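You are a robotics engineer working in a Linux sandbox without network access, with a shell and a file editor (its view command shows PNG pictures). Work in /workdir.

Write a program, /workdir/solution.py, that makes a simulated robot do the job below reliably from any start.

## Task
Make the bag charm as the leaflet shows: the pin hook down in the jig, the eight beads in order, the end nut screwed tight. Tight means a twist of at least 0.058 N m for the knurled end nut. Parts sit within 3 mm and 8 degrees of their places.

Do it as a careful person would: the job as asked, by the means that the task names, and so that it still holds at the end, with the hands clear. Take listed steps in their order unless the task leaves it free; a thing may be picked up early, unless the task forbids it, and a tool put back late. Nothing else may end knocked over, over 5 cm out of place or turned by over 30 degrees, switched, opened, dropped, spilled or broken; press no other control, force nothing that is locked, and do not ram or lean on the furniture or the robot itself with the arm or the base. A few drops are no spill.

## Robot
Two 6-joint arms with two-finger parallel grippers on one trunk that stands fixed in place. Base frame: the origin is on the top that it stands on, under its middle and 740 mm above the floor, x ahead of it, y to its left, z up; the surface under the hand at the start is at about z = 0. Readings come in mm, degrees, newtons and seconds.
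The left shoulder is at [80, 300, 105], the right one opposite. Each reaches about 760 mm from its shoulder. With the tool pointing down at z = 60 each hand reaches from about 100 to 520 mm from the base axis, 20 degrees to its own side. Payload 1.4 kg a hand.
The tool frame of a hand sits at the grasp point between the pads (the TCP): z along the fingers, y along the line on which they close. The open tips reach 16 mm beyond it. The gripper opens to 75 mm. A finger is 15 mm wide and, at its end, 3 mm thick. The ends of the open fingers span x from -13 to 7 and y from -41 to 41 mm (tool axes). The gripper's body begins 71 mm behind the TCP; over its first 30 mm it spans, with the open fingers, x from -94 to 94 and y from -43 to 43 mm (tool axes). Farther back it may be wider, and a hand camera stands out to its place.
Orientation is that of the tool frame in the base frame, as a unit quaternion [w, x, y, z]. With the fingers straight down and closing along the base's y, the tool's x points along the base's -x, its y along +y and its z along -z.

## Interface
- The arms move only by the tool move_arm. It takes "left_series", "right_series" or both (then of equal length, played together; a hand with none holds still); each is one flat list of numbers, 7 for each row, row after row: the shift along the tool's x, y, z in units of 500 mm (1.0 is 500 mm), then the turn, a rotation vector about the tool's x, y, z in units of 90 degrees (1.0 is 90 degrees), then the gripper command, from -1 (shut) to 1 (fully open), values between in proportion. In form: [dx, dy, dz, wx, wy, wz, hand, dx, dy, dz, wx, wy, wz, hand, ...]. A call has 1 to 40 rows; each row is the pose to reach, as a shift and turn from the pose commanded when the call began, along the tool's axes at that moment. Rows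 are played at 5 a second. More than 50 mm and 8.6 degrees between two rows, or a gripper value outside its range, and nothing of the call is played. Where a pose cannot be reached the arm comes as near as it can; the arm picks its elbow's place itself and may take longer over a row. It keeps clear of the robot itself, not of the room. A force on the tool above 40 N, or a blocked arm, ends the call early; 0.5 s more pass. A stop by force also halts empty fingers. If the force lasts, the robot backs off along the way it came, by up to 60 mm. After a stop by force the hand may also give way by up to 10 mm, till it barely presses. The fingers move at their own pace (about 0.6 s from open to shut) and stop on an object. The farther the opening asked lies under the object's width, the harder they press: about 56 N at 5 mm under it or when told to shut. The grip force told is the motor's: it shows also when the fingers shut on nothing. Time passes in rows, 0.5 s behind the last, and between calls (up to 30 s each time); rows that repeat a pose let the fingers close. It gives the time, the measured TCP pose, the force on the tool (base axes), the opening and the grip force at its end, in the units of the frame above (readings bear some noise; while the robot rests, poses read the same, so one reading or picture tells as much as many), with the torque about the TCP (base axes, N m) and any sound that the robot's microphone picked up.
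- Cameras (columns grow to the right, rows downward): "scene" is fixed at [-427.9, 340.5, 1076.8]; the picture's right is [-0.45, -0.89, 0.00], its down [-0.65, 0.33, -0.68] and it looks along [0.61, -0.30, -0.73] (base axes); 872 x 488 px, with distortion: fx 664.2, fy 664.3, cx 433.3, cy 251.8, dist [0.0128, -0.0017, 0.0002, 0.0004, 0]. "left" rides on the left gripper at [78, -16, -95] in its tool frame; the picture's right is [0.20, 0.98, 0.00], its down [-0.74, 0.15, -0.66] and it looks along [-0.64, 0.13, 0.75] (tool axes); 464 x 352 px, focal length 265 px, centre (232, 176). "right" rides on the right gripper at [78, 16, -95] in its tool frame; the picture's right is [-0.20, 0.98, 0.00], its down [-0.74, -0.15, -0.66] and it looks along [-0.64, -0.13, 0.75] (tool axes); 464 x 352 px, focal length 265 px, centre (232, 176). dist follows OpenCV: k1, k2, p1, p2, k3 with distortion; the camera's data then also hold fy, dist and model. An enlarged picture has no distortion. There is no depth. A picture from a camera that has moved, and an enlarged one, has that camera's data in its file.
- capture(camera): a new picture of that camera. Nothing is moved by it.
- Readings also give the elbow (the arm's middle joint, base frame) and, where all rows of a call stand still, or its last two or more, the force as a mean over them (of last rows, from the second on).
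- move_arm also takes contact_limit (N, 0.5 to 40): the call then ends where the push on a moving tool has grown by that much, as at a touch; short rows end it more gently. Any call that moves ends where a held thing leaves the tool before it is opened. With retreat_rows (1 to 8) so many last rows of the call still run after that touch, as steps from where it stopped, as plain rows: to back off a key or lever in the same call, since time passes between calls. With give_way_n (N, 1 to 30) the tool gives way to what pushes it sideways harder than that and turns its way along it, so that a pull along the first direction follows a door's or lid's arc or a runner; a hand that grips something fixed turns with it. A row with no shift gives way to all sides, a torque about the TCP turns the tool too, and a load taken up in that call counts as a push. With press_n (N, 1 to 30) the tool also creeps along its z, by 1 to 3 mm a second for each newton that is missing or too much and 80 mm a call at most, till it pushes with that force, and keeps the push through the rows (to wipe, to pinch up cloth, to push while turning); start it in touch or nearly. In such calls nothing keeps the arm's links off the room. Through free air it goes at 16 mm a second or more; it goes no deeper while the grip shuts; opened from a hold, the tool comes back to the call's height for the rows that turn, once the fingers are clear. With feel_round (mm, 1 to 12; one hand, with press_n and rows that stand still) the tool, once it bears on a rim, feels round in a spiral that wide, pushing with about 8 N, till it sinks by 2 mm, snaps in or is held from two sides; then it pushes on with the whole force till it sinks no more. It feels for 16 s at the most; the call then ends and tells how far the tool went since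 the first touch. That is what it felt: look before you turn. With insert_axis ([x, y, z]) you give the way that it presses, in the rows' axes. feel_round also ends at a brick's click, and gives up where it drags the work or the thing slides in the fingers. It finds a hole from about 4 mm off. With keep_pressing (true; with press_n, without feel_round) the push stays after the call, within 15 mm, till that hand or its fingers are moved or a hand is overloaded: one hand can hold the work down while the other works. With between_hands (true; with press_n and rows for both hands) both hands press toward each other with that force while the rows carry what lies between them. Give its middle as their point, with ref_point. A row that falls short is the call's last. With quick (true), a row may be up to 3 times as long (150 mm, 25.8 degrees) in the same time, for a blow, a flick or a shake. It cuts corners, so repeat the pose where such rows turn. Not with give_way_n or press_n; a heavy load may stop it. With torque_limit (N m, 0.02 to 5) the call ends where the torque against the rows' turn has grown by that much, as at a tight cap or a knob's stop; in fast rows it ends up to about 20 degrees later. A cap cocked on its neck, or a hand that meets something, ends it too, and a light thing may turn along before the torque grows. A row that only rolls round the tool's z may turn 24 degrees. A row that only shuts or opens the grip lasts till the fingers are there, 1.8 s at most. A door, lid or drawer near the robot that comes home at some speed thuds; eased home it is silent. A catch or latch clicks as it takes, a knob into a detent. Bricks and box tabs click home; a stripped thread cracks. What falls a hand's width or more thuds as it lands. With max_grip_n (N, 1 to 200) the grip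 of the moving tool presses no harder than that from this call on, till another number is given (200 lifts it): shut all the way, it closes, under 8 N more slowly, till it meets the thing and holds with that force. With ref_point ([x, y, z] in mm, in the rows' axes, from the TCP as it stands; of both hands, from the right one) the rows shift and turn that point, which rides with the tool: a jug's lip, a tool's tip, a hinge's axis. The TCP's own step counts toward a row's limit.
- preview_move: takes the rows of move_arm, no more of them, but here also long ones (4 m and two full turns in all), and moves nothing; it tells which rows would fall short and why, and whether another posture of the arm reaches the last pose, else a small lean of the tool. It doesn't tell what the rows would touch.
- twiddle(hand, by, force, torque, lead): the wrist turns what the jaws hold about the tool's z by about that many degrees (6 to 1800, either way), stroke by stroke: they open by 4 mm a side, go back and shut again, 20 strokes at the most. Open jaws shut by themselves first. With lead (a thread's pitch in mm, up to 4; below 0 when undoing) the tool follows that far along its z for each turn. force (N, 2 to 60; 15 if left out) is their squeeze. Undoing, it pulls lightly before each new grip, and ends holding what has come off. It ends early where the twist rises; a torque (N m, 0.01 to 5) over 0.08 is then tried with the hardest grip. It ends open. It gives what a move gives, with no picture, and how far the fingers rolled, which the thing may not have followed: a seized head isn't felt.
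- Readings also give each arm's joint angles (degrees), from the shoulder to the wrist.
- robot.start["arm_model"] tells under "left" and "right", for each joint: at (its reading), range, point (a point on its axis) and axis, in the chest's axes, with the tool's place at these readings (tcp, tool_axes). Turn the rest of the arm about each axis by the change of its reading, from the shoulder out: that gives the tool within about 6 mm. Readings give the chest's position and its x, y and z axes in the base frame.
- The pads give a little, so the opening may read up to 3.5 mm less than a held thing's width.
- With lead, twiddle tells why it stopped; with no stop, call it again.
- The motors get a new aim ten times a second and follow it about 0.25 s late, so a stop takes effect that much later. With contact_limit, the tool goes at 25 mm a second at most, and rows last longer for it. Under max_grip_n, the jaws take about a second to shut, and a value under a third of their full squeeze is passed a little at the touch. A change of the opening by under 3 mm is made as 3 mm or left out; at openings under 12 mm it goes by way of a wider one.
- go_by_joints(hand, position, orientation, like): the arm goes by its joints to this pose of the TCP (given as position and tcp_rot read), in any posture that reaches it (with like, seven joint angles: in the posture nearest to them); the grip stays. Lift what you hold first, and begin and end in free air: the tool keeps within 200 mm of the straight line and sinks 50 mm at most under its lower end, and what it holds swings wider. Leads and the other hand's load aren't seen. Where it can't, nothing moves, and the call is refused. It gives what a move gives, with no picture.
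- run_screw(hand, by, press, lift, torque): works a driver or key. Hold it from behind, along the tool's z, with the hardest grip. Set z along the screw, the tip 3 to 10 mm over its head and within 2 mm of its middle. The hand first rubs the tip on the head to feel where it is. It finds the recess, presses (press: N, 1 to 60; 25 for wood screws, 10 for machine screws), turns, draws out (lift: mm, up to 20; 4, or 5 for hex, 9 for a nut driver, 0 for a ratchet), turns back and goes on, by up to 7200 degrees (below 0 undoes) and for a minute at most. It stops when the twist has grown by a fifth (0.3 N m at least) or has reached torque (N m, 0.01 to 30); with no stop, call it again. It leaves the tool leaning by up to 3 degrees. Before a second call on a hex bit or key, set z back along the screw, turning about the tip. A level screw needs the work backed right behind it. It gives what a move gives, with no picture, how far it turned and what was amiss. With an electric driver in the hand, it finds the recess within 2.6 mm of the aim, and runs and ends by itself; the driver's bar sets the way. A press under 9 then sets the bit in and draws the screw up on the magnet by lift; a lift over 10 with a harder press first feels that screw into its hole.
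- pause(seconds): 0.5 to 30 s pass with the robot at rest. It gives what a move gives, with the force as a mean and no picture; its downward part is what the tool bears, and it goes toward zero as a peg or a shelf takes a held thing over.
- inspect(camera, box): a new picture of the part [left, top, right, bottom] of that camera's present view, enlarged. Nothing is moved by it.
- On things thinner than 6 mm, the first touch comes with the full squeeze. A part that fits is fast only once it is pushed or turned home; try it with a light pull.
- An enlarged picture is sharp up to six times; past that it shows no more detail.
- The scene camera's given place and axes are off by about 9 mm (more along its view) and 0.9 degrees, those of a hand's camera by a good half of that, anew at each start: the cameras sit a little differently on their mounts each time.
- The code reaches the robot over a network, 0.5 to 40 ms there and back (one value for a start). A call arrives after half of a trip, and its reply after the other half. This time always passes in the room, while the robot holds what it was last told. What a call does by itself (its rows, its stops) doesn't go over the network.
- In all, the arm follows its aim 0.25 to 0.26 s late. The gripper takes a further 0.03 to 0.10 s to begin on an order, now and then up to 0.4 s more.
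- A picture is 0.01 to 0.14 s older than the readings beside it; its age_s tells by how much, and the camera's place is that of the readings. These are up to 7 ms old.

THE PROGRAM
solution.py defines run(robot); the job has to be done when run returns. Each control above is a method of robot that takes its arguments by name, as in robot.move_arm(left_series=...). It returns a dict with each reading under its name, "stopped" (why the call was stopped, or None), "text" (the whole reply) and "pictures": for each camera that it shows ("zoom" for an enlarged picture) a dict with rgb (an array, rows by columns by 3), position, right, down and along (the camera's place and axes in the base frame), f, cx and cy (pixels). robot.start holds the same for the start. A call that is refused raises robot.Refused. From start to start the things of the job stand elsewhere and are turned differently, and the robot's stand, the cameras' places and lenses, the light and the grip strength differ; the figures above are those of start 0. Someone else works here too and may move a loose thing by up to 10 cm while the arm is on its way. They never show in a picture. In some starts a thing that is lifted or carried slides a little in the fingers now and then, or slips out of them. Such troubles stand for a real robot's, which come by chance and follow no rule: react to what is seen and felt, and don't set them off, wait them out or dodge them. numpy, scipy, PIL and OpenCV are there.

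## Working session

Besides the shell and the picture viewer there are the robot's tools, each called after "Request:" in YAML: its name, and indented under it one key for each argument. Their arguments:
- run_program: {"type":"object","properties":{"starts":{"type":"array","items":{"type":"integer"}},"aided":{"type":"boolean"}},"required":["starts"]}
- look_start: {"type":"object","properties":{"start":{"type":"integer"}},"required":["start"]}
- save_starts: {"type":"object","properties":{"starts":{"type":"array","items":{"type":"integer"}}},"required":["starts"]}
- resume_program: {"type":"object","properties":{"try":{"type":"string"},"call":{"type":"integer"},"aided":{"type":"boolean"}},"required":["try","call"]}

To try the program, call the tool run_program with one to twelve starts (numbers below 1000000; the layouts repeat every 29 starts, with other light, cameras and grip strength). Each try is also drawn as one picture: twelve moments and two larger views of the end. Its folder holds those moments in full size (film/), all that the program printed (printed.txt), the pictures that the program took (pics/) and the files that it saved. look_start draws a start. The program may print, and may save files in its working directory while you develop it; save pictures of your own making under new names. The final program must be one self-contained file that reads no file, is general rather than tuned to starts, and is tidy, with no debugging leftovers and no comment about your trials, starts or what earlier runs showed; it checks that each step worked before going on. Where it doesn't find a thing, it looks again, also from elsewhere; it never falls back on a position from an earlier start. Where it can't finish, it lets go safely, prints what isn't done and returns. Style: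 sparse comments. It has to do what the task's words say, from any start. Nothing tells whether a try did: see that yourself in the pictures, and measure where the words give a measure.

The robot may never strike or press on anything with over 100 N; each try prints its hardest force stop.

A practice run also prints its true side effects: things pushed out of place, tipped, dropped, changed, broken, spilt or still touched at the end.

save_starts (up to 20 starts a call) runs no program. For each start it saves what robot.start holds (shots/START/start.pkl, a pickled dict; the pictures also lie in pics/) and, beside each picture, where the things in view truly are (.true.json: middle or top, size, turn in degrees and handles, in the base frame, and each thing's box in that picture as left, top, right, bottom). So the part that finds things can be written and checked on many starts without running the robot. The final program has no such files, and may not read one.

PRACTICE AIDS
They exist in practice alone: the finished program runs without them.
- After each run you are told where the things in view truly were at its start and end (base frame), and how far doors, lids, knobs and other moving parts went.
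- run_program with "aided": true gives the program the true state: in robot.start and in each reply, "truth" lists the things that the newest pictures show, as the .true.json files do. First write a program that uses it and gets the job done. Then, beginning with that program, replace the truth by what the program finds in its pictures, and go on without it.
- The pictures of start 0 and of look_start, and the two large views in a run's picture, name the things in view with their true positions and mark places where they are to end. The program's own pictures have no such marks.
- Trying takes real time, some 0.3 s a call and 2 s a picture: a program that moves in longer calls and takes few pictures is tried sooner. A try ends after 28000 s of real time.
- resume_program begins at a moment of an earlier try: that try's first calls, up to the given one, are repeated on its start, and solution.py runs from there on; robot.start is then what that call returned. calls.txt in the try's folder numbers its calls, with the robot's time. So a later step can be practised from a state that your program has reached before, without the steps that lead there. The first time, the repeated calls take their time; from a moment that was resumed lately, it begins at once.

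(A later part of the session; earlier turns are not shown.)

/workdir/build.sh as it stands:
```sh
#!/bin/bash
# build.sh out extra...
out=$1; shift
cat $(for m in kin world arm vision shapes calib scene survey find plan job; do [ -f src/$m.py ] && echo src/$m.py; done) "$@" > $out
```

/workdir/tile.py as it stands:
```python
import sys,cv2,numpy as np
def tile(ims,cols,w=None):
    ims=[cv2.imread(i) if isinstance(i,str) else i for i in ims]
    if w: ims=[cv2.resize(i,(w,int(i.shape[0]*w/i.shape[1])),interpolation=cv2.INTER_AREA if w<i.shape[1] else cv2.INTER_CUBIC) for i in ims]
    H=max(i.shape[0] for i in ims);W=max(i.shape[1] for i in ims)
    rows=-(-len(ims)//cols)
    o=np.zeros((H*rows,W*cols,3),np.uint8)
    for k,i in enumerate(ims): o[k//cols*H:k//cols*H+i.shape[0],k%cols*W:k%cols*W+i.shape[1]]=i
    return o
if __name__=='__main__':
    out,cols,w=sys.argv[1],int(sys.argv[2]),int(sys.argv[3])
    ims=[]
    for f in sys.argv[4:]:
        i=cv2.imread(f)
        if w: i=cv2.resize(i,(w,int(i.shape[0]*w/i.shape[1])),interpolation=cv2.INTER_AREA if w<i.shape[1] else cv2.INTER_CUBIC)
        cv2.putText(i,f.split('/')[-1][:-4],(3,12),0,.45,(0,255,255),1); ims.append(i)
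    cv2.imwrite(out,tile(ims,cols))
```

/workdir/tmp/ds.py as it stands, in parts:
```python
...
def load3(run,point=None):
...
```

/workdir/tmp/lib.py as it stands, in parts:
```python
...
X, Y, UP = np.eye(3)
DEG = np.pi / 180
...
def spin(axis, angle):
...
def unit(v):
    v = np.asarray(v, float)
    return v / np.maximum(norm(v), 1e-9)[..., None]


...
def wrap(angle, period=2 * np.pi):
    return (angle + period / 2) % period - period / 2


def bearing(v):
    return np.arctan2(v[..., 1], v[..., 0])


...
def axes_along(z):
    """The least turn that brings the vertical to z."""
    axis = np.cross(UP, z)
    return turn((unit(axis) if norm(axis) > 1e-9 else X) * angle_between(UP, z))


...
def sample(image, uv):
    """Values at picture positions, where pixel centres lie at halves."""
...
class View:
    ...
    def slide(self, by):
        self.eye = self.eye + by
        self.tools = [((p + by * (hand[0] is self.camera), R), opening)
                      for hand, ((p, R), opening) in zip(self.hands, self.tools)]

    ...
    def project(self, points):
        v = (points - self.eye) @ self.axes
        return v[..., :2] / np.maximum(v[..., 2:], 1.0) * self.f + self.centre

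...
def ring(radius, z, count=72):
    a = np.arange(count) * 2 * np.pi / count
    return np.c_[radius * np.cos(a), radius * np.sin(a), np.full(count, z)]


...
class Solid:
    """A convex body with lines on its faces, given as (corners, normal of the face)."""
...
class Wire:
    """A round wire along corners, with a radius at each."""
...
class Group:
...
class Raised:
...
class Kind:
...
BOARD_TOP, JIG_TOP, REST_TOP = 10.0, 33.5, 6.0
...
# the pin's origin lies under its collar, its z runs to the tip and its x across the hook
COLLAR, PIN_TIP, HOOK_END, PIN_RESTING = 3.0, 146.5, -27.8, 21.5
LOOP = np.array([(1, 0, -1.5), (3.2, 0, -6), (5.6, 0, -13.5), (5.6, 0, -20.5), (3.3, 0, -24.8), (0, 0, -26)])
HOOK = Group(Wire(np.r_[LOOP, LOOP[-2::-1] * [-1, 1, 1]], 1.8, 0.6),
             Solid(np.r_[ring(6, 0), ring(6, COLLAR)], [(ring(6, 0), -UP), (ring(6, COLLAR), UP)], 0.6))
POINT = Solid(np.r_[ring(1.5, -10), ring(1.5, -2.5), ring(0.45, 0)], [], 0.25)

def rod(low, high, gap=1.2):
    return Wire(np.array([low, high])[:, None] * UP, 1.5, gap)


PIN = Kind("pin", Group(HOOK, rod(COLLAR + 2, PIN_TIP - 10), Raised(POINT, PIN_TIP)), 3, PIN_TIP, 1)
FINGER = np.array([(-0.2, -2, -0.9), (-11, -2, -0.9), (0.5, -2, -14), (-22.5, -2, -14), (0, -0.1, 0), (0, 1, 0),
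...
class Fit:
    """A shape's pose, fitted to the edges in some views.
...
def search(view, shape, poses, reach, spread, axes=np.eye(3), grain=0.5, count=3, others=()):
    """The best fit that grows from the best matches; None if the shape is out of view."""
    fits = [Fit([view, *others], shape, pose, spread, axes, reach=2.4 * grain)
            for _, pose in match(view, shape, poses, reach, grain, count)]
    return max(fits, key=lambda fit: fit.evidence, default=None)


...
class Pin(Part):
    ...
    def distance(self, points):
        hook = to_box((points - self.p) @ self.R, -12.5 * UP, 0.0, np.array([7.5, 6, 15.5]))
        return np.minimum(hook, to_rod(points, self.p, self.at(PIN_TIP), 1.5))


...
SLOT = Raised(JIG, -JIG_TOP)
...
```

```bash
cd /workdir && cat src/job.py src/dev.py src/exp6.py tmp/show.py; cat src/calib.py
```

```text
# ---------------------------------------------------------------- handling

GRIP = 25
TIP = Group(POINT, rod(-40, -10, 0.5))
SLOT = Raised(JIG, -JIG_TOP)


def across(v, direction):
    return v - (v @ direction) * direction


def refit(bench, part, views):
    """Corrects a resting part's pose by the close-ups taken on the way to it."""
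    kind, view = part.kind, views[-1]
    fit = search(view, kind.shape, [part.pose], 8 / len(views), [4, 4, 4, 0.03, 0.03, 0.03])
    if fit is None or fit.score < 0.2 or not (kind is PIN or has_colour(view, kind, fit.pose)):
        raise Trouble(f"the {kind.name} part is not where it was")
    if len(views) == 1 and kind is not PIN:
        part.p, part.R = settle(bench, view, kind, fit.pose)
    else:
        fit = Fit(views, kind.shape, fit.pose, [2, 2, 0.4, 0.01, 0.01, 0.02], prior=part.pose)
        part.p, part.R = fit.p, fit.R if kind is PIN else part.R


def take(bench, grasp):
    arm, part = grasp.arm, grasp.part
    p, R = grasp.tool(*part.pose)
    bench.travel(arm, arm.reach(p - LIFT * R[:, 2], R)[0], grip=grasp.opening)
    views = []
    for back in (15, 0):
        views.append(bench.close_up(arm, *((part.at(15), 50) if part.kind is PIN else (part.p, 24))))
        refit(bench, part, views)
        p, R = grasp.tool(*part.pose)
        arm.go(p - back * R[:, 2], R)
    grasp.note(*part.pose)
    arm.set_grip(0, max_grip_n=GRIP)
    bench.remove(part)
    arm.shift(LIFT * UP)
    check_held(grasp)


def check_held(grasp):
    if not -4.5 < grasp.arm.opening - grasp.width < 2.5:
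        raise Trouble(f"the {grasp.part.kind.name} part is not in the fingers")


def release(bench, grasp, pose):
    arm, part = grasp.arm, grasp.part
    arm.set_grip(grasp.width + 10)
    arm.load, (part.p, part.R) = arm.load[:0], pose
    bench.add(part)
    arm.shift(-RETREAT * arm.pose[1][:, 2])


def carry(bench, grasp, goal):
    """Takes the held part to the first place of its goal; gives the axes and the last place."""
    _, R, first, last = goal(grasp)
    bench.travel(grasp.arm, grasp.arm.reach(*grasp.tool(first, R))[0], 15.0)
    check_held(grasp)
    return R, last


def watches(bench, arm, target):
    eye, axes = arm.camera_pose(arm.joints)
    return (norm(target - eye) < 400 and angle_between(target - eye, axes[:, 2]) < 25 * DEG
            and bench.sight(eye, target, [bench.other(arm)], [bench.pin], 12.0) > 0.05)


def anchored_view(bench, camera, middle, radius, shape, pose):
    """A close-up, slid so that a thing at rest shows where it is known to be; None if that is not seen."""
    view = bench.close_up(camera, middle, radius)
    spread = [8, 8, 3, 0.003, 0.003, 0.003] if shape is SLOT else [8, 8, 0.1, 0.003, 0.003, 0.02]
    fit = search(view, shape, [pose], 10, spread, axes_along(unit(pose[0] - view.eye)), grain=0.3)
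    if fit is None or fit.score < 0.25:
        return None
    view.slide(pose[0] - fit.p)
    return view


def measure(bench, grasp, middle, radius, anchor, shape):
    """The held part's pose beside an anchor at rest, seen from two sides."""
    arm, observer = grasp.arm, bench.other(grasp.arm)
    views, rays, failed = [], [], []

    def merit(way):
        aside = min((np.abs(np.sin(bearing(way) - bearing(ray))) for ray in rays), key=np.sum, default=0)
        return 2 * np.minimum(aside, 0.95) - 2 * np.abs(way[..., 2] - 0.3) - sum(3 * np.maximum(way @ f - 0.8, 0) for f in failed)

    for attempt in range(6):
        camera = observer if attempt else arm
        if attempt > 1:
            bench.look(observer, middle, merit, (240, 300), [bench.pin], 12.0)
        elif attempt and not watches(bench, observer, middle):
            continue
        view = anchored_view(bench, camera, middle, radius, *anchor)
        fit = view and search(view, shape, [grasp.held()], 9, [5, 5, 5, 0.05, 0.05, 0.05], grain=0.3)
        if not fit or fit.score < 0.25:
            failed.append(unit(camera.camera_pose(camera.joints)[0] - middle))
            continue
        views.append(view)
        rays.append(unit(view.eye - fit.p))
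        if any(abs(np.sin(bearing(ray) - bearing(rays[-1]))) > 0.6 for ray in rays):
            flat = [np.eye(3) - np.outer(ray, ray) for ray in rays]
            p = np.linalg.solve(sum(flat), sum(P @ view.eye for P, view in zip(flat, views)))
            return Fit(views, shape, (p, fit.R), [2, 2, 2, 0.03, 0.03, 0.03], prior=(p, grasp.held()[1]), reach=0.9).pose
    raise Trouble(f"the held {grasp.part.kind.name} part was not seen from two sides")


def squared(kind, held, R):
    """The axes that a held part is to take: R, or for a round one the nearest with that axis."""
    if kind.square or kind is PIN:
        return R
    return turn(np.cross(held[:, 2], R[:, 2])) @ held


def align(bench, grasp, place, R, *what):
    """Brings the held part to a pose beside an anchor, by sight."""
    off = np.inf
    for attempt in range(6):
        grasp.bring(place, squared(grasp.part.kind, grasp.held()[1], R))
        check_held(grasp)
        p, axes = measure(bench, grasp, *what)
        grasp.note(p, axes)
        off = norm(across(p - place, R[:, 2])) + 0.3 * angle_between(axes[:, 2], R[:, 2]) / DEG
        if off < 1.0 + 0.2 * attempt and abs((p - place) @ R[:, 2]) < 2:
            return
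    raise Trouble(f"the {grasp.part.kind.name} part stays {off:.1f} mm off its line")


# ----------------------------------------------------------------- the job

def locate(bench, kind):
    """A loose part of this kind, just seen from near."""
    near = None
    for _ in range(4):
        loose = [part for part in bench.parts if part.kind is kind and not part.placed]
        part = max(loose, key=lambda part: abs(part.R[2, 2])) if loose and near is None else find_part(bench, kind, near)
        if examine(bench, part):
            return part
        near = part.p
        bench.remove(part)
    raise Trouble(f"a {kind.name} part was not found")


def fetch(bench, kind, goal):
    """Picks a part up so that it can reach its goal; an awkward one is first put down anew."""
    for _ in range(5):
        if kind is PIN:
            find_pin(bench)
        part = bench.pin if kind is PIN else locate(bench, kind)
        grasp = plan(bench, part, goal)
        if grasp:
            take(bench, grasp)
            return grasp
        staging = onto_table(bench, part)
        grasp = plan(bench, part, staging, by_ends=True)
        if grasp is None:
            raise Trouble(f"the {kind.name} part cannot be reached")
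        take(bench, grasp)
        R, place = carry(bench, grasp, staging)
        grasp.bring(place, R)
        release(bench, grasp, (place, R))
    raise Trouble(f"the {kind.name} part could not be set right")


def stand_pin(bench):
    goal = into_jig(bench)
    grasp = fetch(bench, PIN, goal)
    R, seat = carry(bench, grasp, goal)
    what = (SLOT, (seat, bench.jig[1])), PIN.shape
    align(bench, grasp, seat + (5 - HOOK_END) * UP, R, seat + 18 * UP, 36, *what)
    grasp.bring(seat + 10 * UP, R, step=4.0, tries=1)
    grasp.note(*measure(bench, grasp, seat + 10 * UP, 36, *what))
    grasp.bring(seat - 0.5 * UP, R, step=3.0, tries=1)
    measure(bench, grasp, seat + 10 * UP, 36, *what)
    release(bench, grasp, (seat, R))
    bench.pin.placed = True


def over_tip(bench, kind, seat):
    """Fetches a bead or the nut and lines it up just over the pin's tip."""
    goal = onto_pin(bench, kind, seat)
    grasp = fetch(bench, kind, goal)
    R, last = carry(bench, grasp, goal)
    pin = bench.pin
    tip = pin.at(PIN_TIP)
    for gap in (12, 5):
        align(bench, grasp, pin.at(PIN_TIP + gap + kind.height / 2), R, pin.at(PIN_TIP + 4), 30, (TIP, (tip, pin.R)), kind.shape)
    return grasp, R, last


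def thread(bench, kind, seat):
    grasp, R, last = over_tip(bench, kind, seat + 2)
    R = squared(kind, grasp.held()[1], R)
    bench.make_room(grasp.arm, grasp.arm.reach(*grasp.tool(last, R))[0], 0)
    grasp.bring(bench.pin.at(PIN_TIP - 2), R, step=3.0, tries=1)
    grasp.bring(last, R, step=6.0, tries=1)
    grasp.part.placed = True
    release(bench, grasp, (bench.pin.at(seat), R))


# ---- development helpers
import pickle, time, traceback, base64, zlib, sys, os
np.set_printoptions(precision=2, suppress=True, linewidth=200)
LOG = []
OUT = open('out.txt', 'w', buffering=1)
T0 = time.time()
CALLS = [0]
def say(*a): print('%4.0f c%d' % (time.time() - T0, CALLS[0]), *a, file=OUT)
def caller(skip=('make_view', 'logged_view', 'zoom', 'close_up', 'capture', '<listcomp>', '<genexpr>', 'caller')):
    f = sys._getframe(1)
    while f.f_code.co_name in skip: f = f.f_back
    return f.f_code.co_name
_make_view = Bench.make_view
def logged_view(self, camera, picture):
    v = _make_view(self, camera, picture); tag = caller()
    v.entry = dict(tag=tag, side=v.camera.side, png=cv2.imencode('.jpg' if tag == 'gather_views' else '.png', v.rgb)[1], f=v.f, centre=v.centre, joints=v.joints, table=v.table, call=CALLS[0],
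                   hands=[(a.side, q, o) for a, q, o in v.hands], marks={}, n=len(LOG))
    LOG.append(v.entry); return v
Bench.make_view = logged_view
def mark(views, shape, fit):
    for v in views:
        if hasattr(v, 'entry'):
            uv = seen_edges(v, shape, fit.pose)[1]; old = v.entry['marks'].get(id(shape))
            if old is None or len(views) > 1 or fit.evidence >= old[2]: v.entry['marks'][id(shape)] = (uv.astype(np.float32), fit.score, fit.evidence if len(views) == 1 else 1e9)
_fit = Fit.__init__
def logged_fit(self, views, shape, *a, **k):
    _fit(self, views, shape, *a, **k); mark(views, shape, self)
Fit.__init__ = logged_fit
def state(b):
    return dict(errors=[c.errors for c in b.cameras], leaflet=b.leaflet, doubt=b.leaflet_doubt, boards=b.boards, jig=b.jig, rest=b.rest, more=dict(clutter=b.clutter), tables=b.tables,
                parts=[(p.kind.name, p.p, p.R) for p in b.parts], flags=[{k: v for k, v in vars(p).items() if k not in ('kind', 'p', 'R')} for p in b.parts],
                pin=None if b.pin is None else b.pin.pose, pinflags=None if b.pin is None else {k: v for k, v in vars(b.pin).items() if k not in ('kind', 'p', 'R')},
                arms={s: (a.aim, a.grip, a.reading and {k: v for k, v in a.reading.items() if k not in ('pictures', 'truth')}) for s, a in b.arms.items()}, call=CALLS[0])
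POINTS = []
def checkpoint(b, name): POINTS.append((name, pickle.loads(pickle.dumps(state(b))))); say('checkpoint', name)
def dump(b, **k):
    pickle.dump(dict(log=LOG, start={k: v for k, v in b.robot.start.items() if k != 'truth'}, state=state(b), points=POINTS, **k), open('log.pkl', 'wb'))
class Proxy:
    def __init__(self, robot, start=None):
        self.real, self.start, self.Refused = robot, start or robot.start, robot.Refused
    def __getattr__(self, name):
        def call(**k):
            CALLS[0] += 1
            r = getattr(self.real, name)(**k)
            if r.get('stopped'): say('   stopped:', r['stopped'])
            snd = [l for l in r.get('text', '').split('\n') if 'sound' in l.lower() or 'heard' in l.lower()]
            if snd: say('   ', snd)
            return r
        return call
def brief(x):
    if isinstance(x, Part): return '%s@%s z%s' % (x.kind.name if x.kind else 'pin', x.p.round(1), x.R[:, 2].round(2))
    if isinstance(x, Kind): return x.name
    if isinstance(x, Arm): return x.side
    if isinstance(x, Fit): return 'fit(%s z%s s%.2f e%.0f sh%.2f)' % (x.p.round(1), x.R[:, 2].round(2), x.score, x.evidence, x.shown)
    if isinstance(x, View): return 'v%d' % x.entry['n'] if hasattr(x, 'entry') else 'view'
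    if isinstance(x, np.ndarray): return str(x.round(2)) if x.size < 8 else 'arr'
    if isinstance(x, (str, bool, int, type(None))): return str(x)
    if isinstance(x, float): return '%.2f' % x
    if isinstance(x, (list, tuple)): return '(' + ','.join(map(brief, x[:4])) + ')' if len(x) < 5 else '[%d]' % len(x)
    if type(x).__name__ == 'Grasp': return 'grasp(%s hp%s axis%s open%.0f)' % (x.arm.side, x.p.round(1), x.R[:, 2].round(2), x.opening)
    return ''
DEPTH = [0]
def trace_calls(*names):
    def wrap_(fn):
        def traced(*a, **k):
            DEPTH[0] += 1; pad = ' ' * DEPTH[0]; head = fn.__name__ + '(' + ' '.join(filter(None, map(brief, a))) + ')'
            try: r = fn(*a, **k); say(pad + head, '->', brief(r)); return r
            except Trouble as e: say(pad + head, 'TROUBLE', e); raise
            finally: DEPTH[0] -= 1
        return traced
    for n in names:
        if '.' in n: c, m = n.split('.'); setattr(globals()[c], m, wrap_(getattr(globals()[c], m)))
        else: globals()[n] = wrap_(globals()[n])
_play = Arm.play
def logged_play(self, joints, *a, **k):
    why = _play(self, joints, *a, **k); p, R = self.read_pose()
    off, ang = norm(p - self.aim[0]), norm(rotvec(R.T @ self.aim[1])) / DEG
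    if off > 6 or ang > 2.5: say('   STRAYED %s %.1f mm %.1f deg rows %d' % (self.side, off, ang, len(joints)), self.joints / DEG, self.aimed_joints / DEG, self.reading['text'][:300].replace('\n', ' | '))
    return why
Arm.play = logged_play
trace_calls('hunt','examine','examine_pin','hole_contrast','plan','take','carry','measure','align','release','search' if 0 else 'refit','anchored_view','Bench.park')
def forces(b):
    return [(s,np.array(a.reading[s+'_force']),a.reading[s+'_opening']) for s,a in b.arms.items() if len(a.load)]
_go=Arm.go
def logged_go(self,p,R=None,**k):
    r=_go(self,p,R,**k); say('      go',self.side,p.round(1),'err',(self.pose[0]-p).round(1),'F',self.reading[self.side+'_force'],'open',self.opening); return r
Arm.go=logged_go
def run(robot):
    b=Bench(Proxy(robot))
    try:
        survey(b)
        say('jig',b.jig[0],bearing(b.jig[1][:,0])/DEG,'rest',b.rest and b.rest[0],[(p.kind.name,p.p.round()) for p in b.parts])
        for name in ORDER+['nut']:
            kind=KINDS[name]
            if sum(p.kind is kind for p in b.parts)<kind.count: hunt(b,kind,b.views,None,3)
        checkpoint(b,'survey')
        stand_pin(b); checkpoint(b,'pin'); top=COLLAR
        for n,name in enumerate(ORDER):
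            kind=KINDS[name]; thread(b,kind,top+kind.height/2); top+=kind.height; checkpoint(b,'bead%d'%n)
        for a in b.arms.values(): b.park(a)
        checkpoint(b,'beads')
    except Exception as e: say(traceback.format_exc()); print('FAILED',e)
    import resource; say('rss',resource.getrusage(0).ru_maxrss/1e3,'cpu',time.process_time())
    dump(b)
import sys,pickle,glob,cv2,numpy as np
def render(e,w=340):
    im=cv2.imdecode(e['png'],1)[...,::-1].copy(); k=w/im.shape[1]
    im=cv2.resize(im,None,fx=k,fy=k,interpolation=cv2.INTER_AREA); s=''
    for uv,score,_ in e['marks'].values():
        for u in (uv*k).astype(int): im[max(u[1],0):u[1]+1,max(u[0],0):u[0]+1]=(0,255,0)
        s+=' %.2f'%score
    cv2.putText(im,'%d %s %s%s'%(e['n'],e['side'][0],e['tag'][:10],s[:22]),(2,12),0,.42,(0,255,255),1)
    out=np.zeros((int(w*352/464),w,3),np.uint8); h=min(len(out),len(im)); out[:h,:im.shape[1]]=im[:h,:w]; return out
def montage(ims,cols):
    while len(ims)%cols: ims.append(ims[0]*0)
    return np.vstack([np.hstack(ims[i:i+cols]) for i in range(0,len(ims),cols)])
if __name__=='__main__':
    ims=[];w=340
    for a in sys.argv[1:]:
        if a[0]=='w': w=int(a[1:])
        elif '_' in a: L=pickle.load(open(glob.glob('/workdir/runs/'+a.replace('_','_start'))[0]+'/log.pkl','rb'))['log']
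        elif a[0].isalpha(): ims+=[render(e,w) for e in L if e['tag']==a]
        elif '-' in a: i,j=map(int,a.split('-')); ims+=[render(e,w) for e in L[i:j+1]]
        else: ims.append(render(L[int(a)],w))
    cv2.imwrite('/workdir/tmp/o.png',montage(ims,min(len(ims),1380//w)))


# ------------------------------------------------------------- calibration

class Mark:
    """A thing at rest that the cameras are calibrated on: x, y, z and yaw."""

    def __init__(self, place, yaw=0.0, level=None, doubt=6.0):
        self.state = np.r_[place, yaw]
        self.level, self.doubt = place[2] if level is None else level, doubt

    @property
    def pose(self):
        return self.state[:3], spin(2, self.state[3])


class Sighting:
    """The direction, and perhaps the distance, at which a camera saw a point of a mark."""

    def __init__(self, view, mark, uv, blur, point=(0, 0, 0), distance=None):
        self.camera, self.joints, self.mark, self.point = view.camera, view.joints, mark, point
        self.direction = view.ray(uv) @ view.axes
        self.noise = np.hypot(blur / view.f, 0.0006)
        self.distance = distance


def damped(off):
    """Misfit vectors, shortened where they are too long to be trusted."""
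    size = norm(off)[..., None] + 1e-9
    return (off * np.sqrt(4 * np.log1p(size ** 2 / 4)) / size).ravel()


def adjust(cameras, sightings, tips=()):
    """Fits the cameras' and joints' errors and the marks' places to all sightings.

    The points of the sightings in tips are fingertips, in the tool's axes.
    """
    marks = list(dict.fromkeys(s.mark for s in sightings))
    ends = np.cumsum([0] + [len(camera.errors) for camera in cameras])
    usual, spread = (np.concatenate([getattr(camera, name) for camera in cameras]) for name in ("USUAL", "SPREAD"))
    groups = [[s for s in sightings if s.camera is camera] for camera in cameras]
    sightings = sum(groups, [])
    joints = [np.reshape([s.joints for s in group], (-1, 6)) for group in groups]
    index = np.array([marks.index(s.mark) for s in sightings])
    point, direction, noise = (np.array([getattr(s, name) for s in sightings], float) for name in ("point", "direction", "noise"))
    distance = np.array([s.distance or np.inf for s in sightings])
    first = np.array([mark.state for mark in marks])
    level, doubt = np.array([(mark.level, mark.doubt) for mark in marks]).T
    cache = {}

    def misfits(x):
        errors = np.split(usual + x[:ends[-1]] * spread, ends[1:-1])
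        for camera, q, e in zip(cameras, joints, errors):
            if camera not in cache or np.any(cache[camera][0] != e):
                cache[camera] = (e, *camera.camera_pose(q, e))
        eye, axes = (np.concatenate([cache[camera][k] for camera in cameras]) for k in (1, 2))
        states = first + x[ends[-1]:].reshape(-1, 4) * [1, 1, 1, 0.02]
        world = states[index, :3] + np.einsum("nij,nj->ni", spin(2, states[index, 3]), point)
        seen = np.einsum("ni,nij->nj", world - eye, axes)
        off = np.c_[np.cross(unit(seen), direction) / noise[:, None], (norm(seen) / distance - np.isfinite(distance)) / 0.012]
        mounts = {arm: arm.camera_in_tool(errors[cameras.index(arm)]) for arm in {s.camera for s in tips}}
        aside = [np.cross(unit((s.point - mounts[s.camera][0]) @ mounts[s.camera][1]), s.direction) / s.noise for s in tips]
        return np.concatenate([damped(off), damped(np.reshape(aside, (-1, 3))), x[:ends[-1]], x[ends[-1]:] / 200,
                               (states[:, 2] - level) / doubt])

    x = np.r_[(np.concatenate([camera.errors for camera in cameras]) - usual) / spread, np.zeros(first.size)]
    result = least_squares(misfits, x, max_nfev=30, xtol=1e-4, ftol=1e-4)
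    for camera, e in zip(cameras, np.split(usual + result.x[:ends[-1]] * spread, ends[1:-1])):
        camera.errors = e
    for mark, state in zip(marks, first + result.x[ends[-1]:].reshape(-1, 4) * [1, 1, 1, 0.02]):
        mark.state = state
    for s, off in zip(sightings, result.fun[:4 * len(sightings)].reshape(-1, 4)):
        s.misfit = off


def clusters(places, radius, count):
    """Index lists of the biggest groups of places that lie within radius of one of them."""
    near = norm(places[:, None, :2] - places[None, :, :2]) < radius
    groups = []
    while near.any() and len(groups) < count:
        members = np.flatnonzero(near[near.sum(1).argmax()])
        groups.append(members)
        near[:, members] = near[members] = False
    return groups


def rest_level(kind, z):
    """The height of a standing part's middle, on the table or on a board, whichever is nearer z."""
    return kind.height / 2 + BOARD_TOP * (z > kind.height / 2 + BOARD_TOP / 2)


def calibrate_roughly(cameras, blobs, tips):
    """Calibrates on colour blobs (view, kind's name, position); gives the beads as (kind, mark)."""
    beads = []
    for radius, blur, names in ((70, 4.0, ("purple", "orange", "pink", "green")), (28, 1.5, BLOBS), (14, 0.7, BLOBS), (11, 0.5, BLOBS)):
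        known, beads, sightings = beads, [], []
        for name in names:
            kind, seen = KINDS[name], [(view, uv) for view, n, uv in blobs if n == name]
            for view, _ in seen:
                view.update()
            places = np.reshape([view.on_level(uv, kind.height / 2 + 5) for view, uv in seen], (-1, 3))
            for members in clusters(places, radius, kind.count):
                mark = Mark(np.median(places[members], 0))
                for other, before in known:
                    if other is kind and radius < 20 and norm(before.state[:2] - mark.state[:2]) < 12:
                        mark.level, mark.doubt = rest_level(kind, before.state[2]), 3.0 if radius > 12 else 1.5
                if len(members) > 1:
                    beads.append((kind, mark))
                    vague = 2.5 if name in ("gold", "white") else 1
                    sightings += [Sighting(view, mark, uv, vague * blur * view.f / 265) for view, uv in (seen[i] for i in members)]
        if sightings:
            adjust(cameras, sightings, tips)
    return beads


def fingertip(view, sign):
    """A sighting of one open finger's tip in an enlarged picture of its own camera, or None."""
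    arm = view.camera
    (p, R), opening = view.tools[[hand[0] for hand in view.hands].index(arm)]
    view.tools = []
    point = np.array([6, sign * (opening / 2 + 2), 16])
    tip = p + R @ point
    fit = search(view, Solid(FINGER * [1, sign, 1], [], 0.25), [(tip, R)], 14, [5, 5, 0.01] + [1e-4] * 3,
                 axes_along(unit(tip - view.eye)), grain=0.25)
    return Sighting(view, None, view.project(fit.p), 1.0, point) if fit and fit.score > 0.35 else None
```

```bash
cd /workdir && export OMP_NUM_THREADS=1 OPENBLAS_NUM_THREADS=1 && python tmp/show.py 011_2 163 164 165 011_9 132 133 134 011_27 161 162 165 167 168 169 && grep -v STRAYED runs/011_start27/out.txt | sed -n 26,36p | cut -c1-200
```

```text
 281 c211   measure(grasp(right hp[53.  -0.8 40. ] axis[-0.86  0.02 -0.51] open19) [282.26   1.66  51.51] 36 (,([282.26   1.66  33.51],arr))) -> ([283.06   1.17  65.83],arr)
 281 c211  align(grasp(right hp[55.1  0.6 41.3] axis[-0.87 -0.   -0.5 ] open19) [282.26   1.66  66.31] arr [282.26   1.66  51.51] 36 (,([282.26   1.66  33.51],arr))) -> None
 283 c212       go right [277.2  -2.8 110.1] err [ 6.8  8.3 16.4] F [-0.1, -1.0, 7.6] open 2.3
 283 c213   anchored_view(right [282.26   1.66  43.51] 36 ([282.26   1.66  33.51],arr)) -> None
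 284 c214   anchored_view(left [282.26   1.66  43.51] 36 ([282.26   1.66  33.51],arr)) -> v168
 288 c216   anchored_view(left [282.26   1.66  43.51] 36 ([282.26   1.66  33.51],arr)) -> v169
 288 c216  measure(grasp(right hp[53.2 -1.5 40.6] axis[-0.85  0.01 -0.52] open19) [282.26   1.66  43.51] 36 (,([282.26   1.66  33.51],arr))) -> ([288.69   8.99  62.71],arr)
 291 c217       go right [278.8   0.8  96.9] err [12.4 13.6 24.7] F [0.7, -0.3, 12.2] open 2.6
 291 c218   anchored_view(right [282.26   1.66  43.51] 36 ([282.26   1.66  33.51],arr)) -> None
 292 c219   anchored_view(left [282.26   1.66  43.51] 36 ([282.26   1.66  33.51],arr)) -> v171
 295 c221   anchored_view(left [282.26   1.66  43.51] 36 ([282.26   1.66  33.51],arr)) -> v172
```

View /workdir/tmp/o.png

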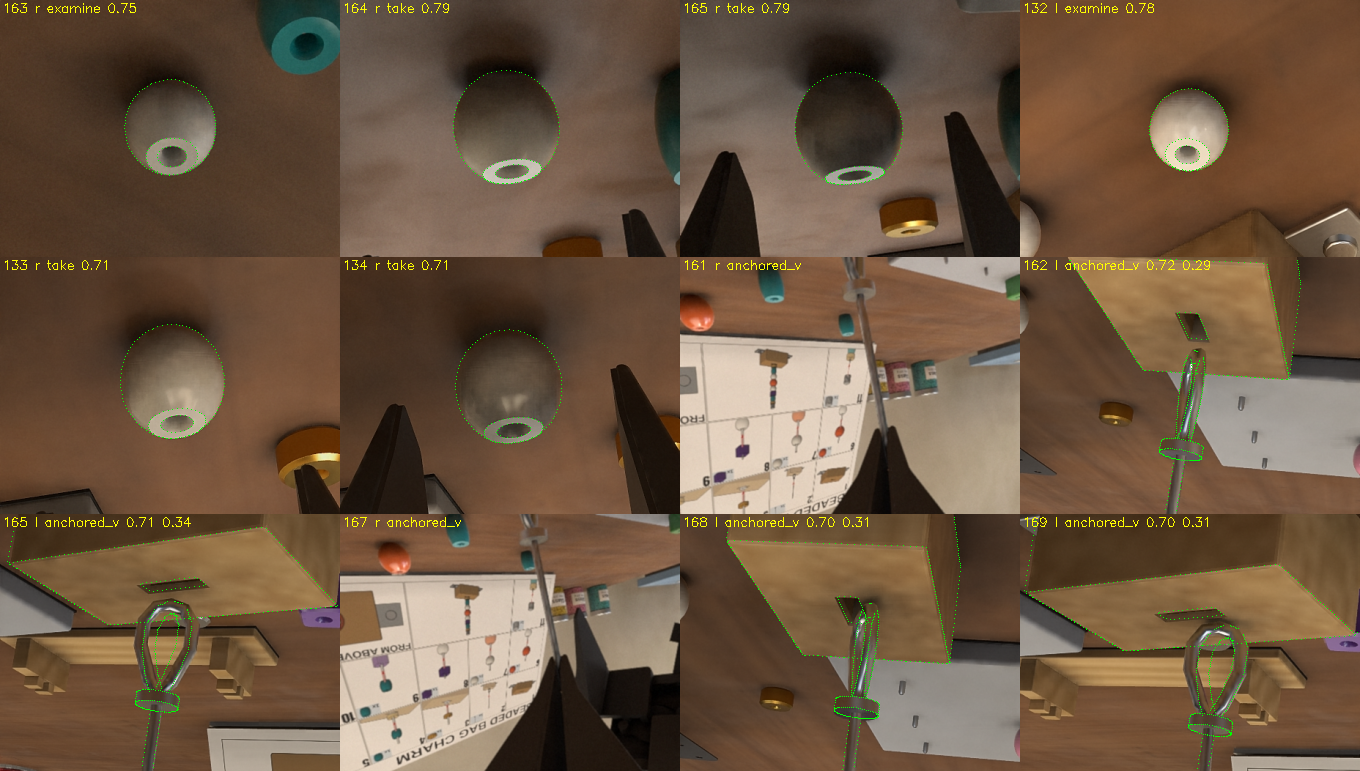

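```bash
cd /workdir && export OMP_NUM_THREADS=1 OPENBLAS_NUM_THREADS=1 && python tmp/show.py 011_27 157 158 159 160 163 166 011_2 130 131 135 w460; cat tmp/ds.py | head -60
```

```text
import sys,pickle,json,time,types,glob;sys.path.insert(0,'/workdir');sys.path.insert(0,'/workdir/tmp')
from tile import tile
from lib import *
import lib
np.set_printoptions(precision=2,suppress=True,linewidth=200)
RUNS={int(r.split('start')[1]):r for r in glob.glob('/workdir/runs/00[78]_start*')}
NAME={'gold':'gold','teal':'teal','white':'white','large':'orange','purple':'purple','knurled':'nut','pink':'pink','green':'green','black':'black'}
def things(s):
    T=[]
    for c in ('scene','left','right'):
        for t in json.load(open(f'/workdir/shots/{s%29}/pics/000_{c}.true.json'))['things']:
            if not any(u['name']==t['name'] and u['centre']==t['centre'] for u in T): T.append(t)
    return T
def truth(s):
    T=things(s)
    return [(NAME[t['name'].split()[0]],np.array(t['centre']),t['tilt'],t['yaw']) for t in T if t['name'].split()[0] in NAME]
def load(s):
    D=pickle.load(open(RUNS[s]+'/log.pkl','rb'))
    b=Bench(types.SimpleNamespace(start=D['start'])); cams={c.side:c for c in b.cameras}; V=[]
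    for e in D['log']:
        if e['tag']=='survey': b.note_table(cams[e['side']],cv2.imdecode(e['png'],1))
    for e in D['log']:
        v=View.__new__(View); v.camera=cams[e['side']]; v.table=np.median(b.tables[e['side']],0); v.rgb=cv2.imdecode(e['png'],1); v.f=e['f']; v.centre=e['centre']; v.size=np.array(v.rgb.shape[1::-1]); v.joints=e['joints']; v.fields={}
        v.hands=[]
        for arm,(c,r) in zip(b.arms.values(),e['arms']):
            op=e.get('opening',75); H=hand_spheres(arm.side,op)[:,:3]; C=c[:len(H)]
            R=Rotation.align_vectors(C-C.mean(0),H-H.mean(0))[0].as_matrix(); p=C.mean(0)-R@H.mean(0)
            v.hands.append((arm,v.joints if arm is v.camera else ik(arm.side,p,R)[0],op))
        v.update(); v.e=e; v.tag=e['tag']; V.append(v)
    b.leaflet,_=find_leaflet([V[0]]); b.leaflet_doubt=30
    return b,V
def draw(v,shape,pose,im=None,col=(0,255,0),k=1):
    if im is None: im=cv2.resize(v.rgb[...,::-1],None,fx=k,fy=k,interpolation=cv2.INTER_CUBIC)
    for u in seen_edges(v,shape,pose)[1]*k: im[int(u[1]):int(u[1])+1+(k>1),int(u[0]):int(u[0])+1+(k>1)]=col
    return im
def crop(im,uv,r,w=200):
    return cv2.resize(cv2.getRectSubPix(im,(int(2*r),int(2*r)),(float(uv[0]),float(uv[1]))),(w,w),interpolation=cv2.INTER_CUBIC)
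def rough(s):
    b,V=load(s)
    b.tips=[t for t in [fingertip(v,v.e['s']) for v in V if v.tag=='finger' and v.e['s']] if t]
    blobs=[(v,k,uv) for v in V if v.tag in('tile','survey') for k,uv,_ in colour_blobs(v,b.hidden(v))]
    beads=calibrate_roughly(b.cameras,blobs,b.tips)
    for v in V: v.update()
    return b,V,beads
def fine(b,V,beads,use_truth=None,dist=False):
    S=[]
    for v in V:
        if v.tag not in('blob','tile'): continue
        for k,m in beads:
            p=m.state[:3]
            if not v.inside(v.project(p),14*v.f/v.depth(p)): continue
            poses=[(p,spin(2,a*DEG)) for a in (np.arange(0,90,10) if k.name in('purple','green') else [0])]
            f=search(v,k.shape,poses,6,[20,20,20,.01,.01,1] if v.tag=='blob' else [5,5,5,.01,.01,1],count=2)
            if f is None or f.score<.35: continue
            s=Sighting(v,m,v.project(f.p),.5,distance=norm(f.p-v.eye) if dist and v.tag=='blob' else None); s.view=v; s.fit=f; s.kind=k; S.append(s)
    for k,m in beads: m.level=rest_level(k,m.state[2]-2); m.doubt=.5
    adjust(b.cameras,S,b.tips)
    for v in V: v.update()
    return S
def cal(s):
```

View /workdir/tmp/o.png

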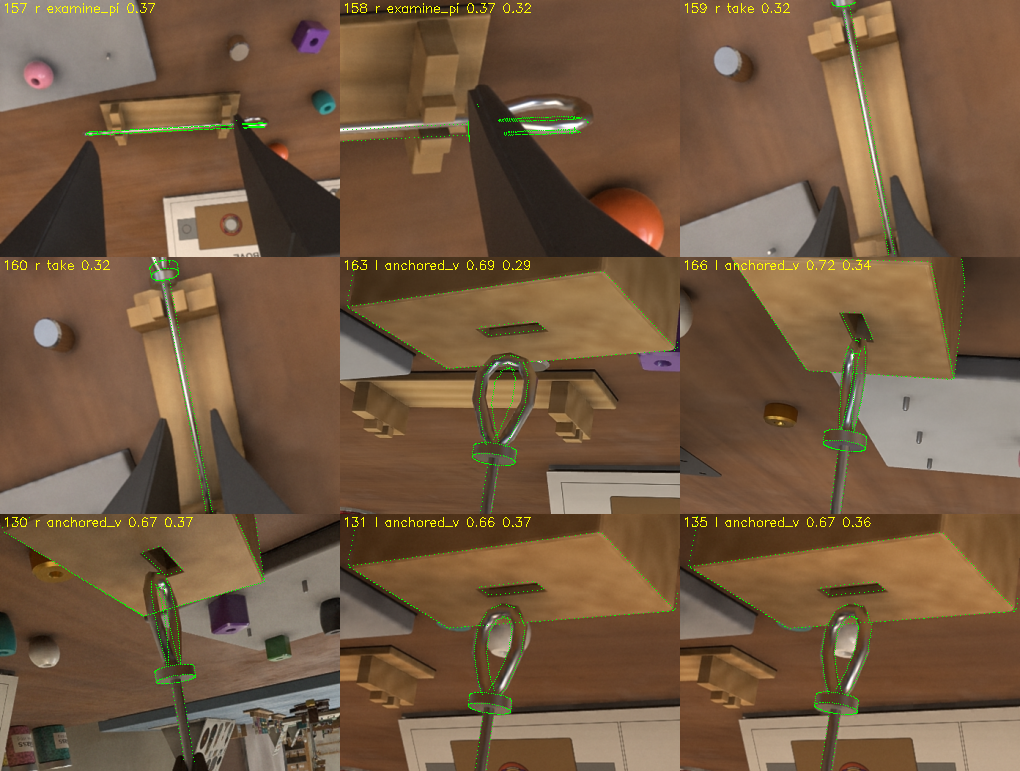

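```bash
cd /workdir && export OMP_NUM_THREADS=1 OPENBLAS_NUM_THREADS=1 && sed -n 60,200p tmp/ds.py | grep -n "def \|^ " | sed -n '/def restore/,$p' | cut -c1-260; ./build.sh tmp/lib.py; cat > tmp/t30.py <<'E'
from ds import *
b,V=load3('011_27','survey')
seat=b.jig[0]+JIG_TOP*UP
ims=[]
for n in (163,165,169,162):
    v=V[n]
    f=search(v,SLOT,[(seat,b.jig[1])],10,[8,8,3,.003,.003,.003],axes_along(unit(seat-v.eye)),grain=.3); v.slide(seat-f.p)
    col=Solid(np.r_[ring(6, 0), ring(6, COLLAR)], [(ring(6, 0), -UP), (ring(6, COLLAR), UP)], 0.6)
    p={163:[283.59,0.69,68.46],162:[283.59,0.69,68.46],165:[283.06,1.17,65.83],169:[288.69,8.99,62.71]}[n]
    f=search(v,Group(col,rod(5,60)),[(np.array(p),b.jig[1])],3,[1,1,1,.03,.03,.001],grain=.3)
    p,R=f.pose; e=(v.eye-p)@R; az=bearing(e); print(n,f.score,p,R[:,2],'az',az/DEG,'el',np.arcsin(unit(e)[2])/DEG)
    Rv=R@spin(2,az-np.pi/2)
    xs,zs=np.meshgrid(np.arange(-12,12,1/14),np.arange(6,-32,-1/14))
    im=sample(v.rgb,v.project(p+np.stack([xs,0*xs,zs],-1)@Rv.T))[...,::-1].copy()
    for x in range(-10,11,2): im[::6,int((x+12)*14)]=(0,255,0) if x else (0,0,255)
    for z in range(-30,6,2): im[int((6-z)*14),::6]=(0,255,0) if z%10 else (0,0,255)
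    ims.append(im)
cv2.imwrite('/workdir/tmp/o.png',np.hstack(ims))
E
cd tmp && python t30.py
```

```text
18:def restore(b,S):
19:    for c,e in zip(b.cameras,S['errors']): c.errors=e
20:    b.leaflet,b.leaflet_doubt,b.boards,b.jig,b.rest,b.tables=[S[k] for k in('leaflet','doubt','boards','jig','rest','tables')]
21:    b.parts=[Part(KINDS[k],(p,R)) for k,p,R in S['parts']]
22:    for p,f in zip(b.parts,S['flags']): vars(p).update(f)
23:    b.pin=None if S['pin'] is None else Pin(S['pin'])
24:    if b.pin: vars(b.pin).update(S['pinflags'])
25:    for s,a in b.arms.items(): a.aim,a.grip,a.reading=S['arms'][s]
26:    vars(b).update(S.get('more',{}))
27:def load3(run,point=None):
28:    D=pickle.load(open(glob.glob('/workdir/runs/'+run.replace('_','_start'))[0]+'/log.pkl','rb'))
29:    b=Bench(types.SimpleNamespace(start=D['start'])); cams={c.side:c for c in b.cameras}; V=[]
30:    restore(b,D['state'] if point is None else [s for n,s in D['points'] if n==point][-1])
31:    for e in D['log']:
32:        v=View.__new__(View); v.camera=cams[e['side']]; v.table=e['table']; v.rgb=cv2.imdecode(e['png'],1); v.f=e['f']; v.centre=e['centre']; v.size=np.array(v.rgb.shape[1::-1]); v.joints=e['joints']; v.fields={}
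33:        v.hands=[(cams[s],q,o) for s,q,o in e['hands']]; v.update(); v.e=e; v.tag=e['tag']; V.append(v)
34:    b.D=D
35:    return b,V
36:def wides(V): return [v for v in V if v.tag=='scene_tiles'][:9]+[v for v in V if v.tag=='look_round' and v.f<300]
163 0.5722568622568995 [283.94   0.56  68.14] [-0.02 -0.01  1.  ] az 55.93394648186384 el 14.144121741071803
165 0.5577578919063388 [283.44   1.    65.58] [ 0.01 -0.01  1.  ] az 56.219973170466666 el 13.53005373698667
169 0.5518441078158839 [288.96   8.31  62.29] [0.03 0.01 1.  ] az 58.61449087464638 el 13.05730392898423
162 0.5426304219125823 [283.55   0.45  68.65] [-0.02 -0.01  1.  ] az -13.459157443325026 el 13.299342392763672
```

View /workdir/tmp/o.png

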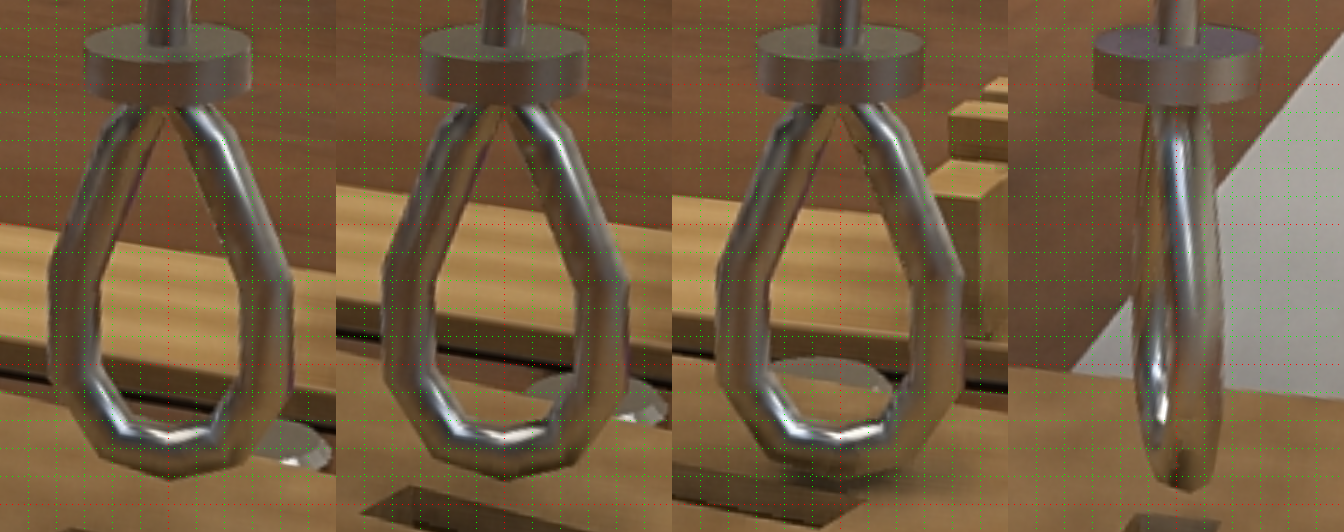

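```bash
cd /workdir && export OMP_NUM_THREADS=1 OPENBLAS_NUM_THREADS=1 && python - <<'E'
import re
s=open('src/shapes.py').read()
a=s.index('LOOP = np.array'); b=s.index('POINT = Solid')
s=s[:a]+'''LOOP = np.array([(1.2, 0, -1.5), (3.5, 0, -4.2), (7, 0, -14), (7, 0, -20.6), (4, 0, -25.1), (0, 0, -26.25)])
HOOK = Wire(np.r_[LOOP, LOOP[-2::-1] * [-1, 1, 1]], 1.8, 0.6)
DISC = Solid(np.r_[ring(6, 0), ring(6, COLLAR)], [(ring(6, 0), -UP), (ring(6, COLLAR), UP)], 0.6)
'''+s[b:]
s=s.replace('''PIN = Kind("pin", Group(HOOK, rod(COLLAR + 2, PIN_TIP - 10), Raised(POINT, PIN_TIP)), 3, PIN_TIP, 1)''','''SHANK = Group(DISC, rod(COLLAR + 2, PIN_TIP - 10), Raised(POINT, PIN_TIP))
PIN = Kind("pin", Group(HOOK, SHANK), 3, PIN_TIP, 1)''')
s=s.replace('3.0, 146.5, -27.8, 21.5','3.0, 146.5, -28.0, 21.5')
open('src/shapes.py','w').write(s)
s=open('src/scene.py').read()
s=s.replace('np.array([7.5, 6, 15.5])','np.array([8.8, 6, 15.5])')
open('src/scene.py','w').write(s)
E
./build.sh tmp/lib.py; cat > tmp/t31.py <<'E'
from ds import *
for run,pairs in (('011_27',[(162,163,[283.59,.69,68.46]),(165,166,[283.06,1.17,65.83]),(168,169,[288.69,8.99,62.71])]),('011_2',[(130,131,[283.07,48.65,65.51]),(132,133,[280.06,52.67,66.86]),(134,135,[281.63,51.49,65.82]),(136,137,[281.92,51.33,47.49])])):
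  b,V=load3(run,'survey')
  seat=b.jig[0]+JIG_TOP*UP
  for i,j,p in pairs:
    vs=[V[i],V[j]]
    for v in vs:
        f=search(v,SLOT,[(seat,b.jig[1])],10,[8,8,3,.003,.003,.003],axes_along(unit(seat-v.eye)),grain=.3); v.slide(seat-f.p)
    f=Fit(vs,SHANK,(np.array(p),b.jig[1]),[1,1,1,.03,.03,.001]); p,R=f.pose
    t=time.time()
    fits=[Fit(vs,HOOK,(p,R@spin(2,roll*DEG)),[.3]*3+[.005,.005,.04],R,reach=.8) for roll in range(-90,90,10)]
    print(run,i,'%.2f'%f.score,'%.2fs'%(time.time()-t),' '.join('%.0f:%.0f'%(wrap(bearing(g.R[:,0])-bearing(b.jig[1][:,0]),np.pi)/DEG,100*g.score) for g in fits))
E
cd tmp && python t31.py
```

```text
011_27 162 0.32 0.55s -90:9 -78:14 -66:18 -59:24 -50:23 -40:26 -26:49 -23:45 -14:35 -1:31 8:20 18:15 32:15 39:10 48:7 61:4 70:5 79:8
011_27 165 0.46 0.50s 90:8 -80:11 -66:18 -60:21 -48:26 -40:25 -26:45 -22:43 -11:32 -1:23 8:22 20:15 30:14 38:11 49:7 58:4 71:6 81:8
011_27 168 0.31 0.54s 89:11 -81:11 -65:17 -60:20 -49:24 -40:29 -28:47 -20:36 -12:33 3:28 6:23 19:15 31:15 40:10 49:10 60:6 69:6 81:9
011_2 130 0.55 0.51s 88:17 -79:20 -71:16 -59:16 -45:26 -41:24 -31:22 -21:18 -9:24 6:46 6:46 18:15 28:18 43:15 51:13 60:11 69:15 80:14
011_2 132 0.49 0.56s -88:16 -81:19 -73:16 -59:17 -46:15 -39:25 -31:20 -21:23 -10:20 2:22 12:49 14:41 30:15 39:12 50:13 61:11 68:14 81:14
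011_2 134 0.31 0.51s -86:20 -82:24 -70:16 -60:18 -47:17 -37:20 -33:18 -20:22 -8:21 1:19 12:44 15:39 29:17 40:10 49:15 61:14 69:14 80:16
011_2 136 0.38 0.54s 88:9 -81:10 -68:12 -57:13 -50:13 -40:10 -28:17 -22:18 -11:17 3:23 6:21 19:11 29:10 40:8 50:6 60:7 70:6 81:7
```

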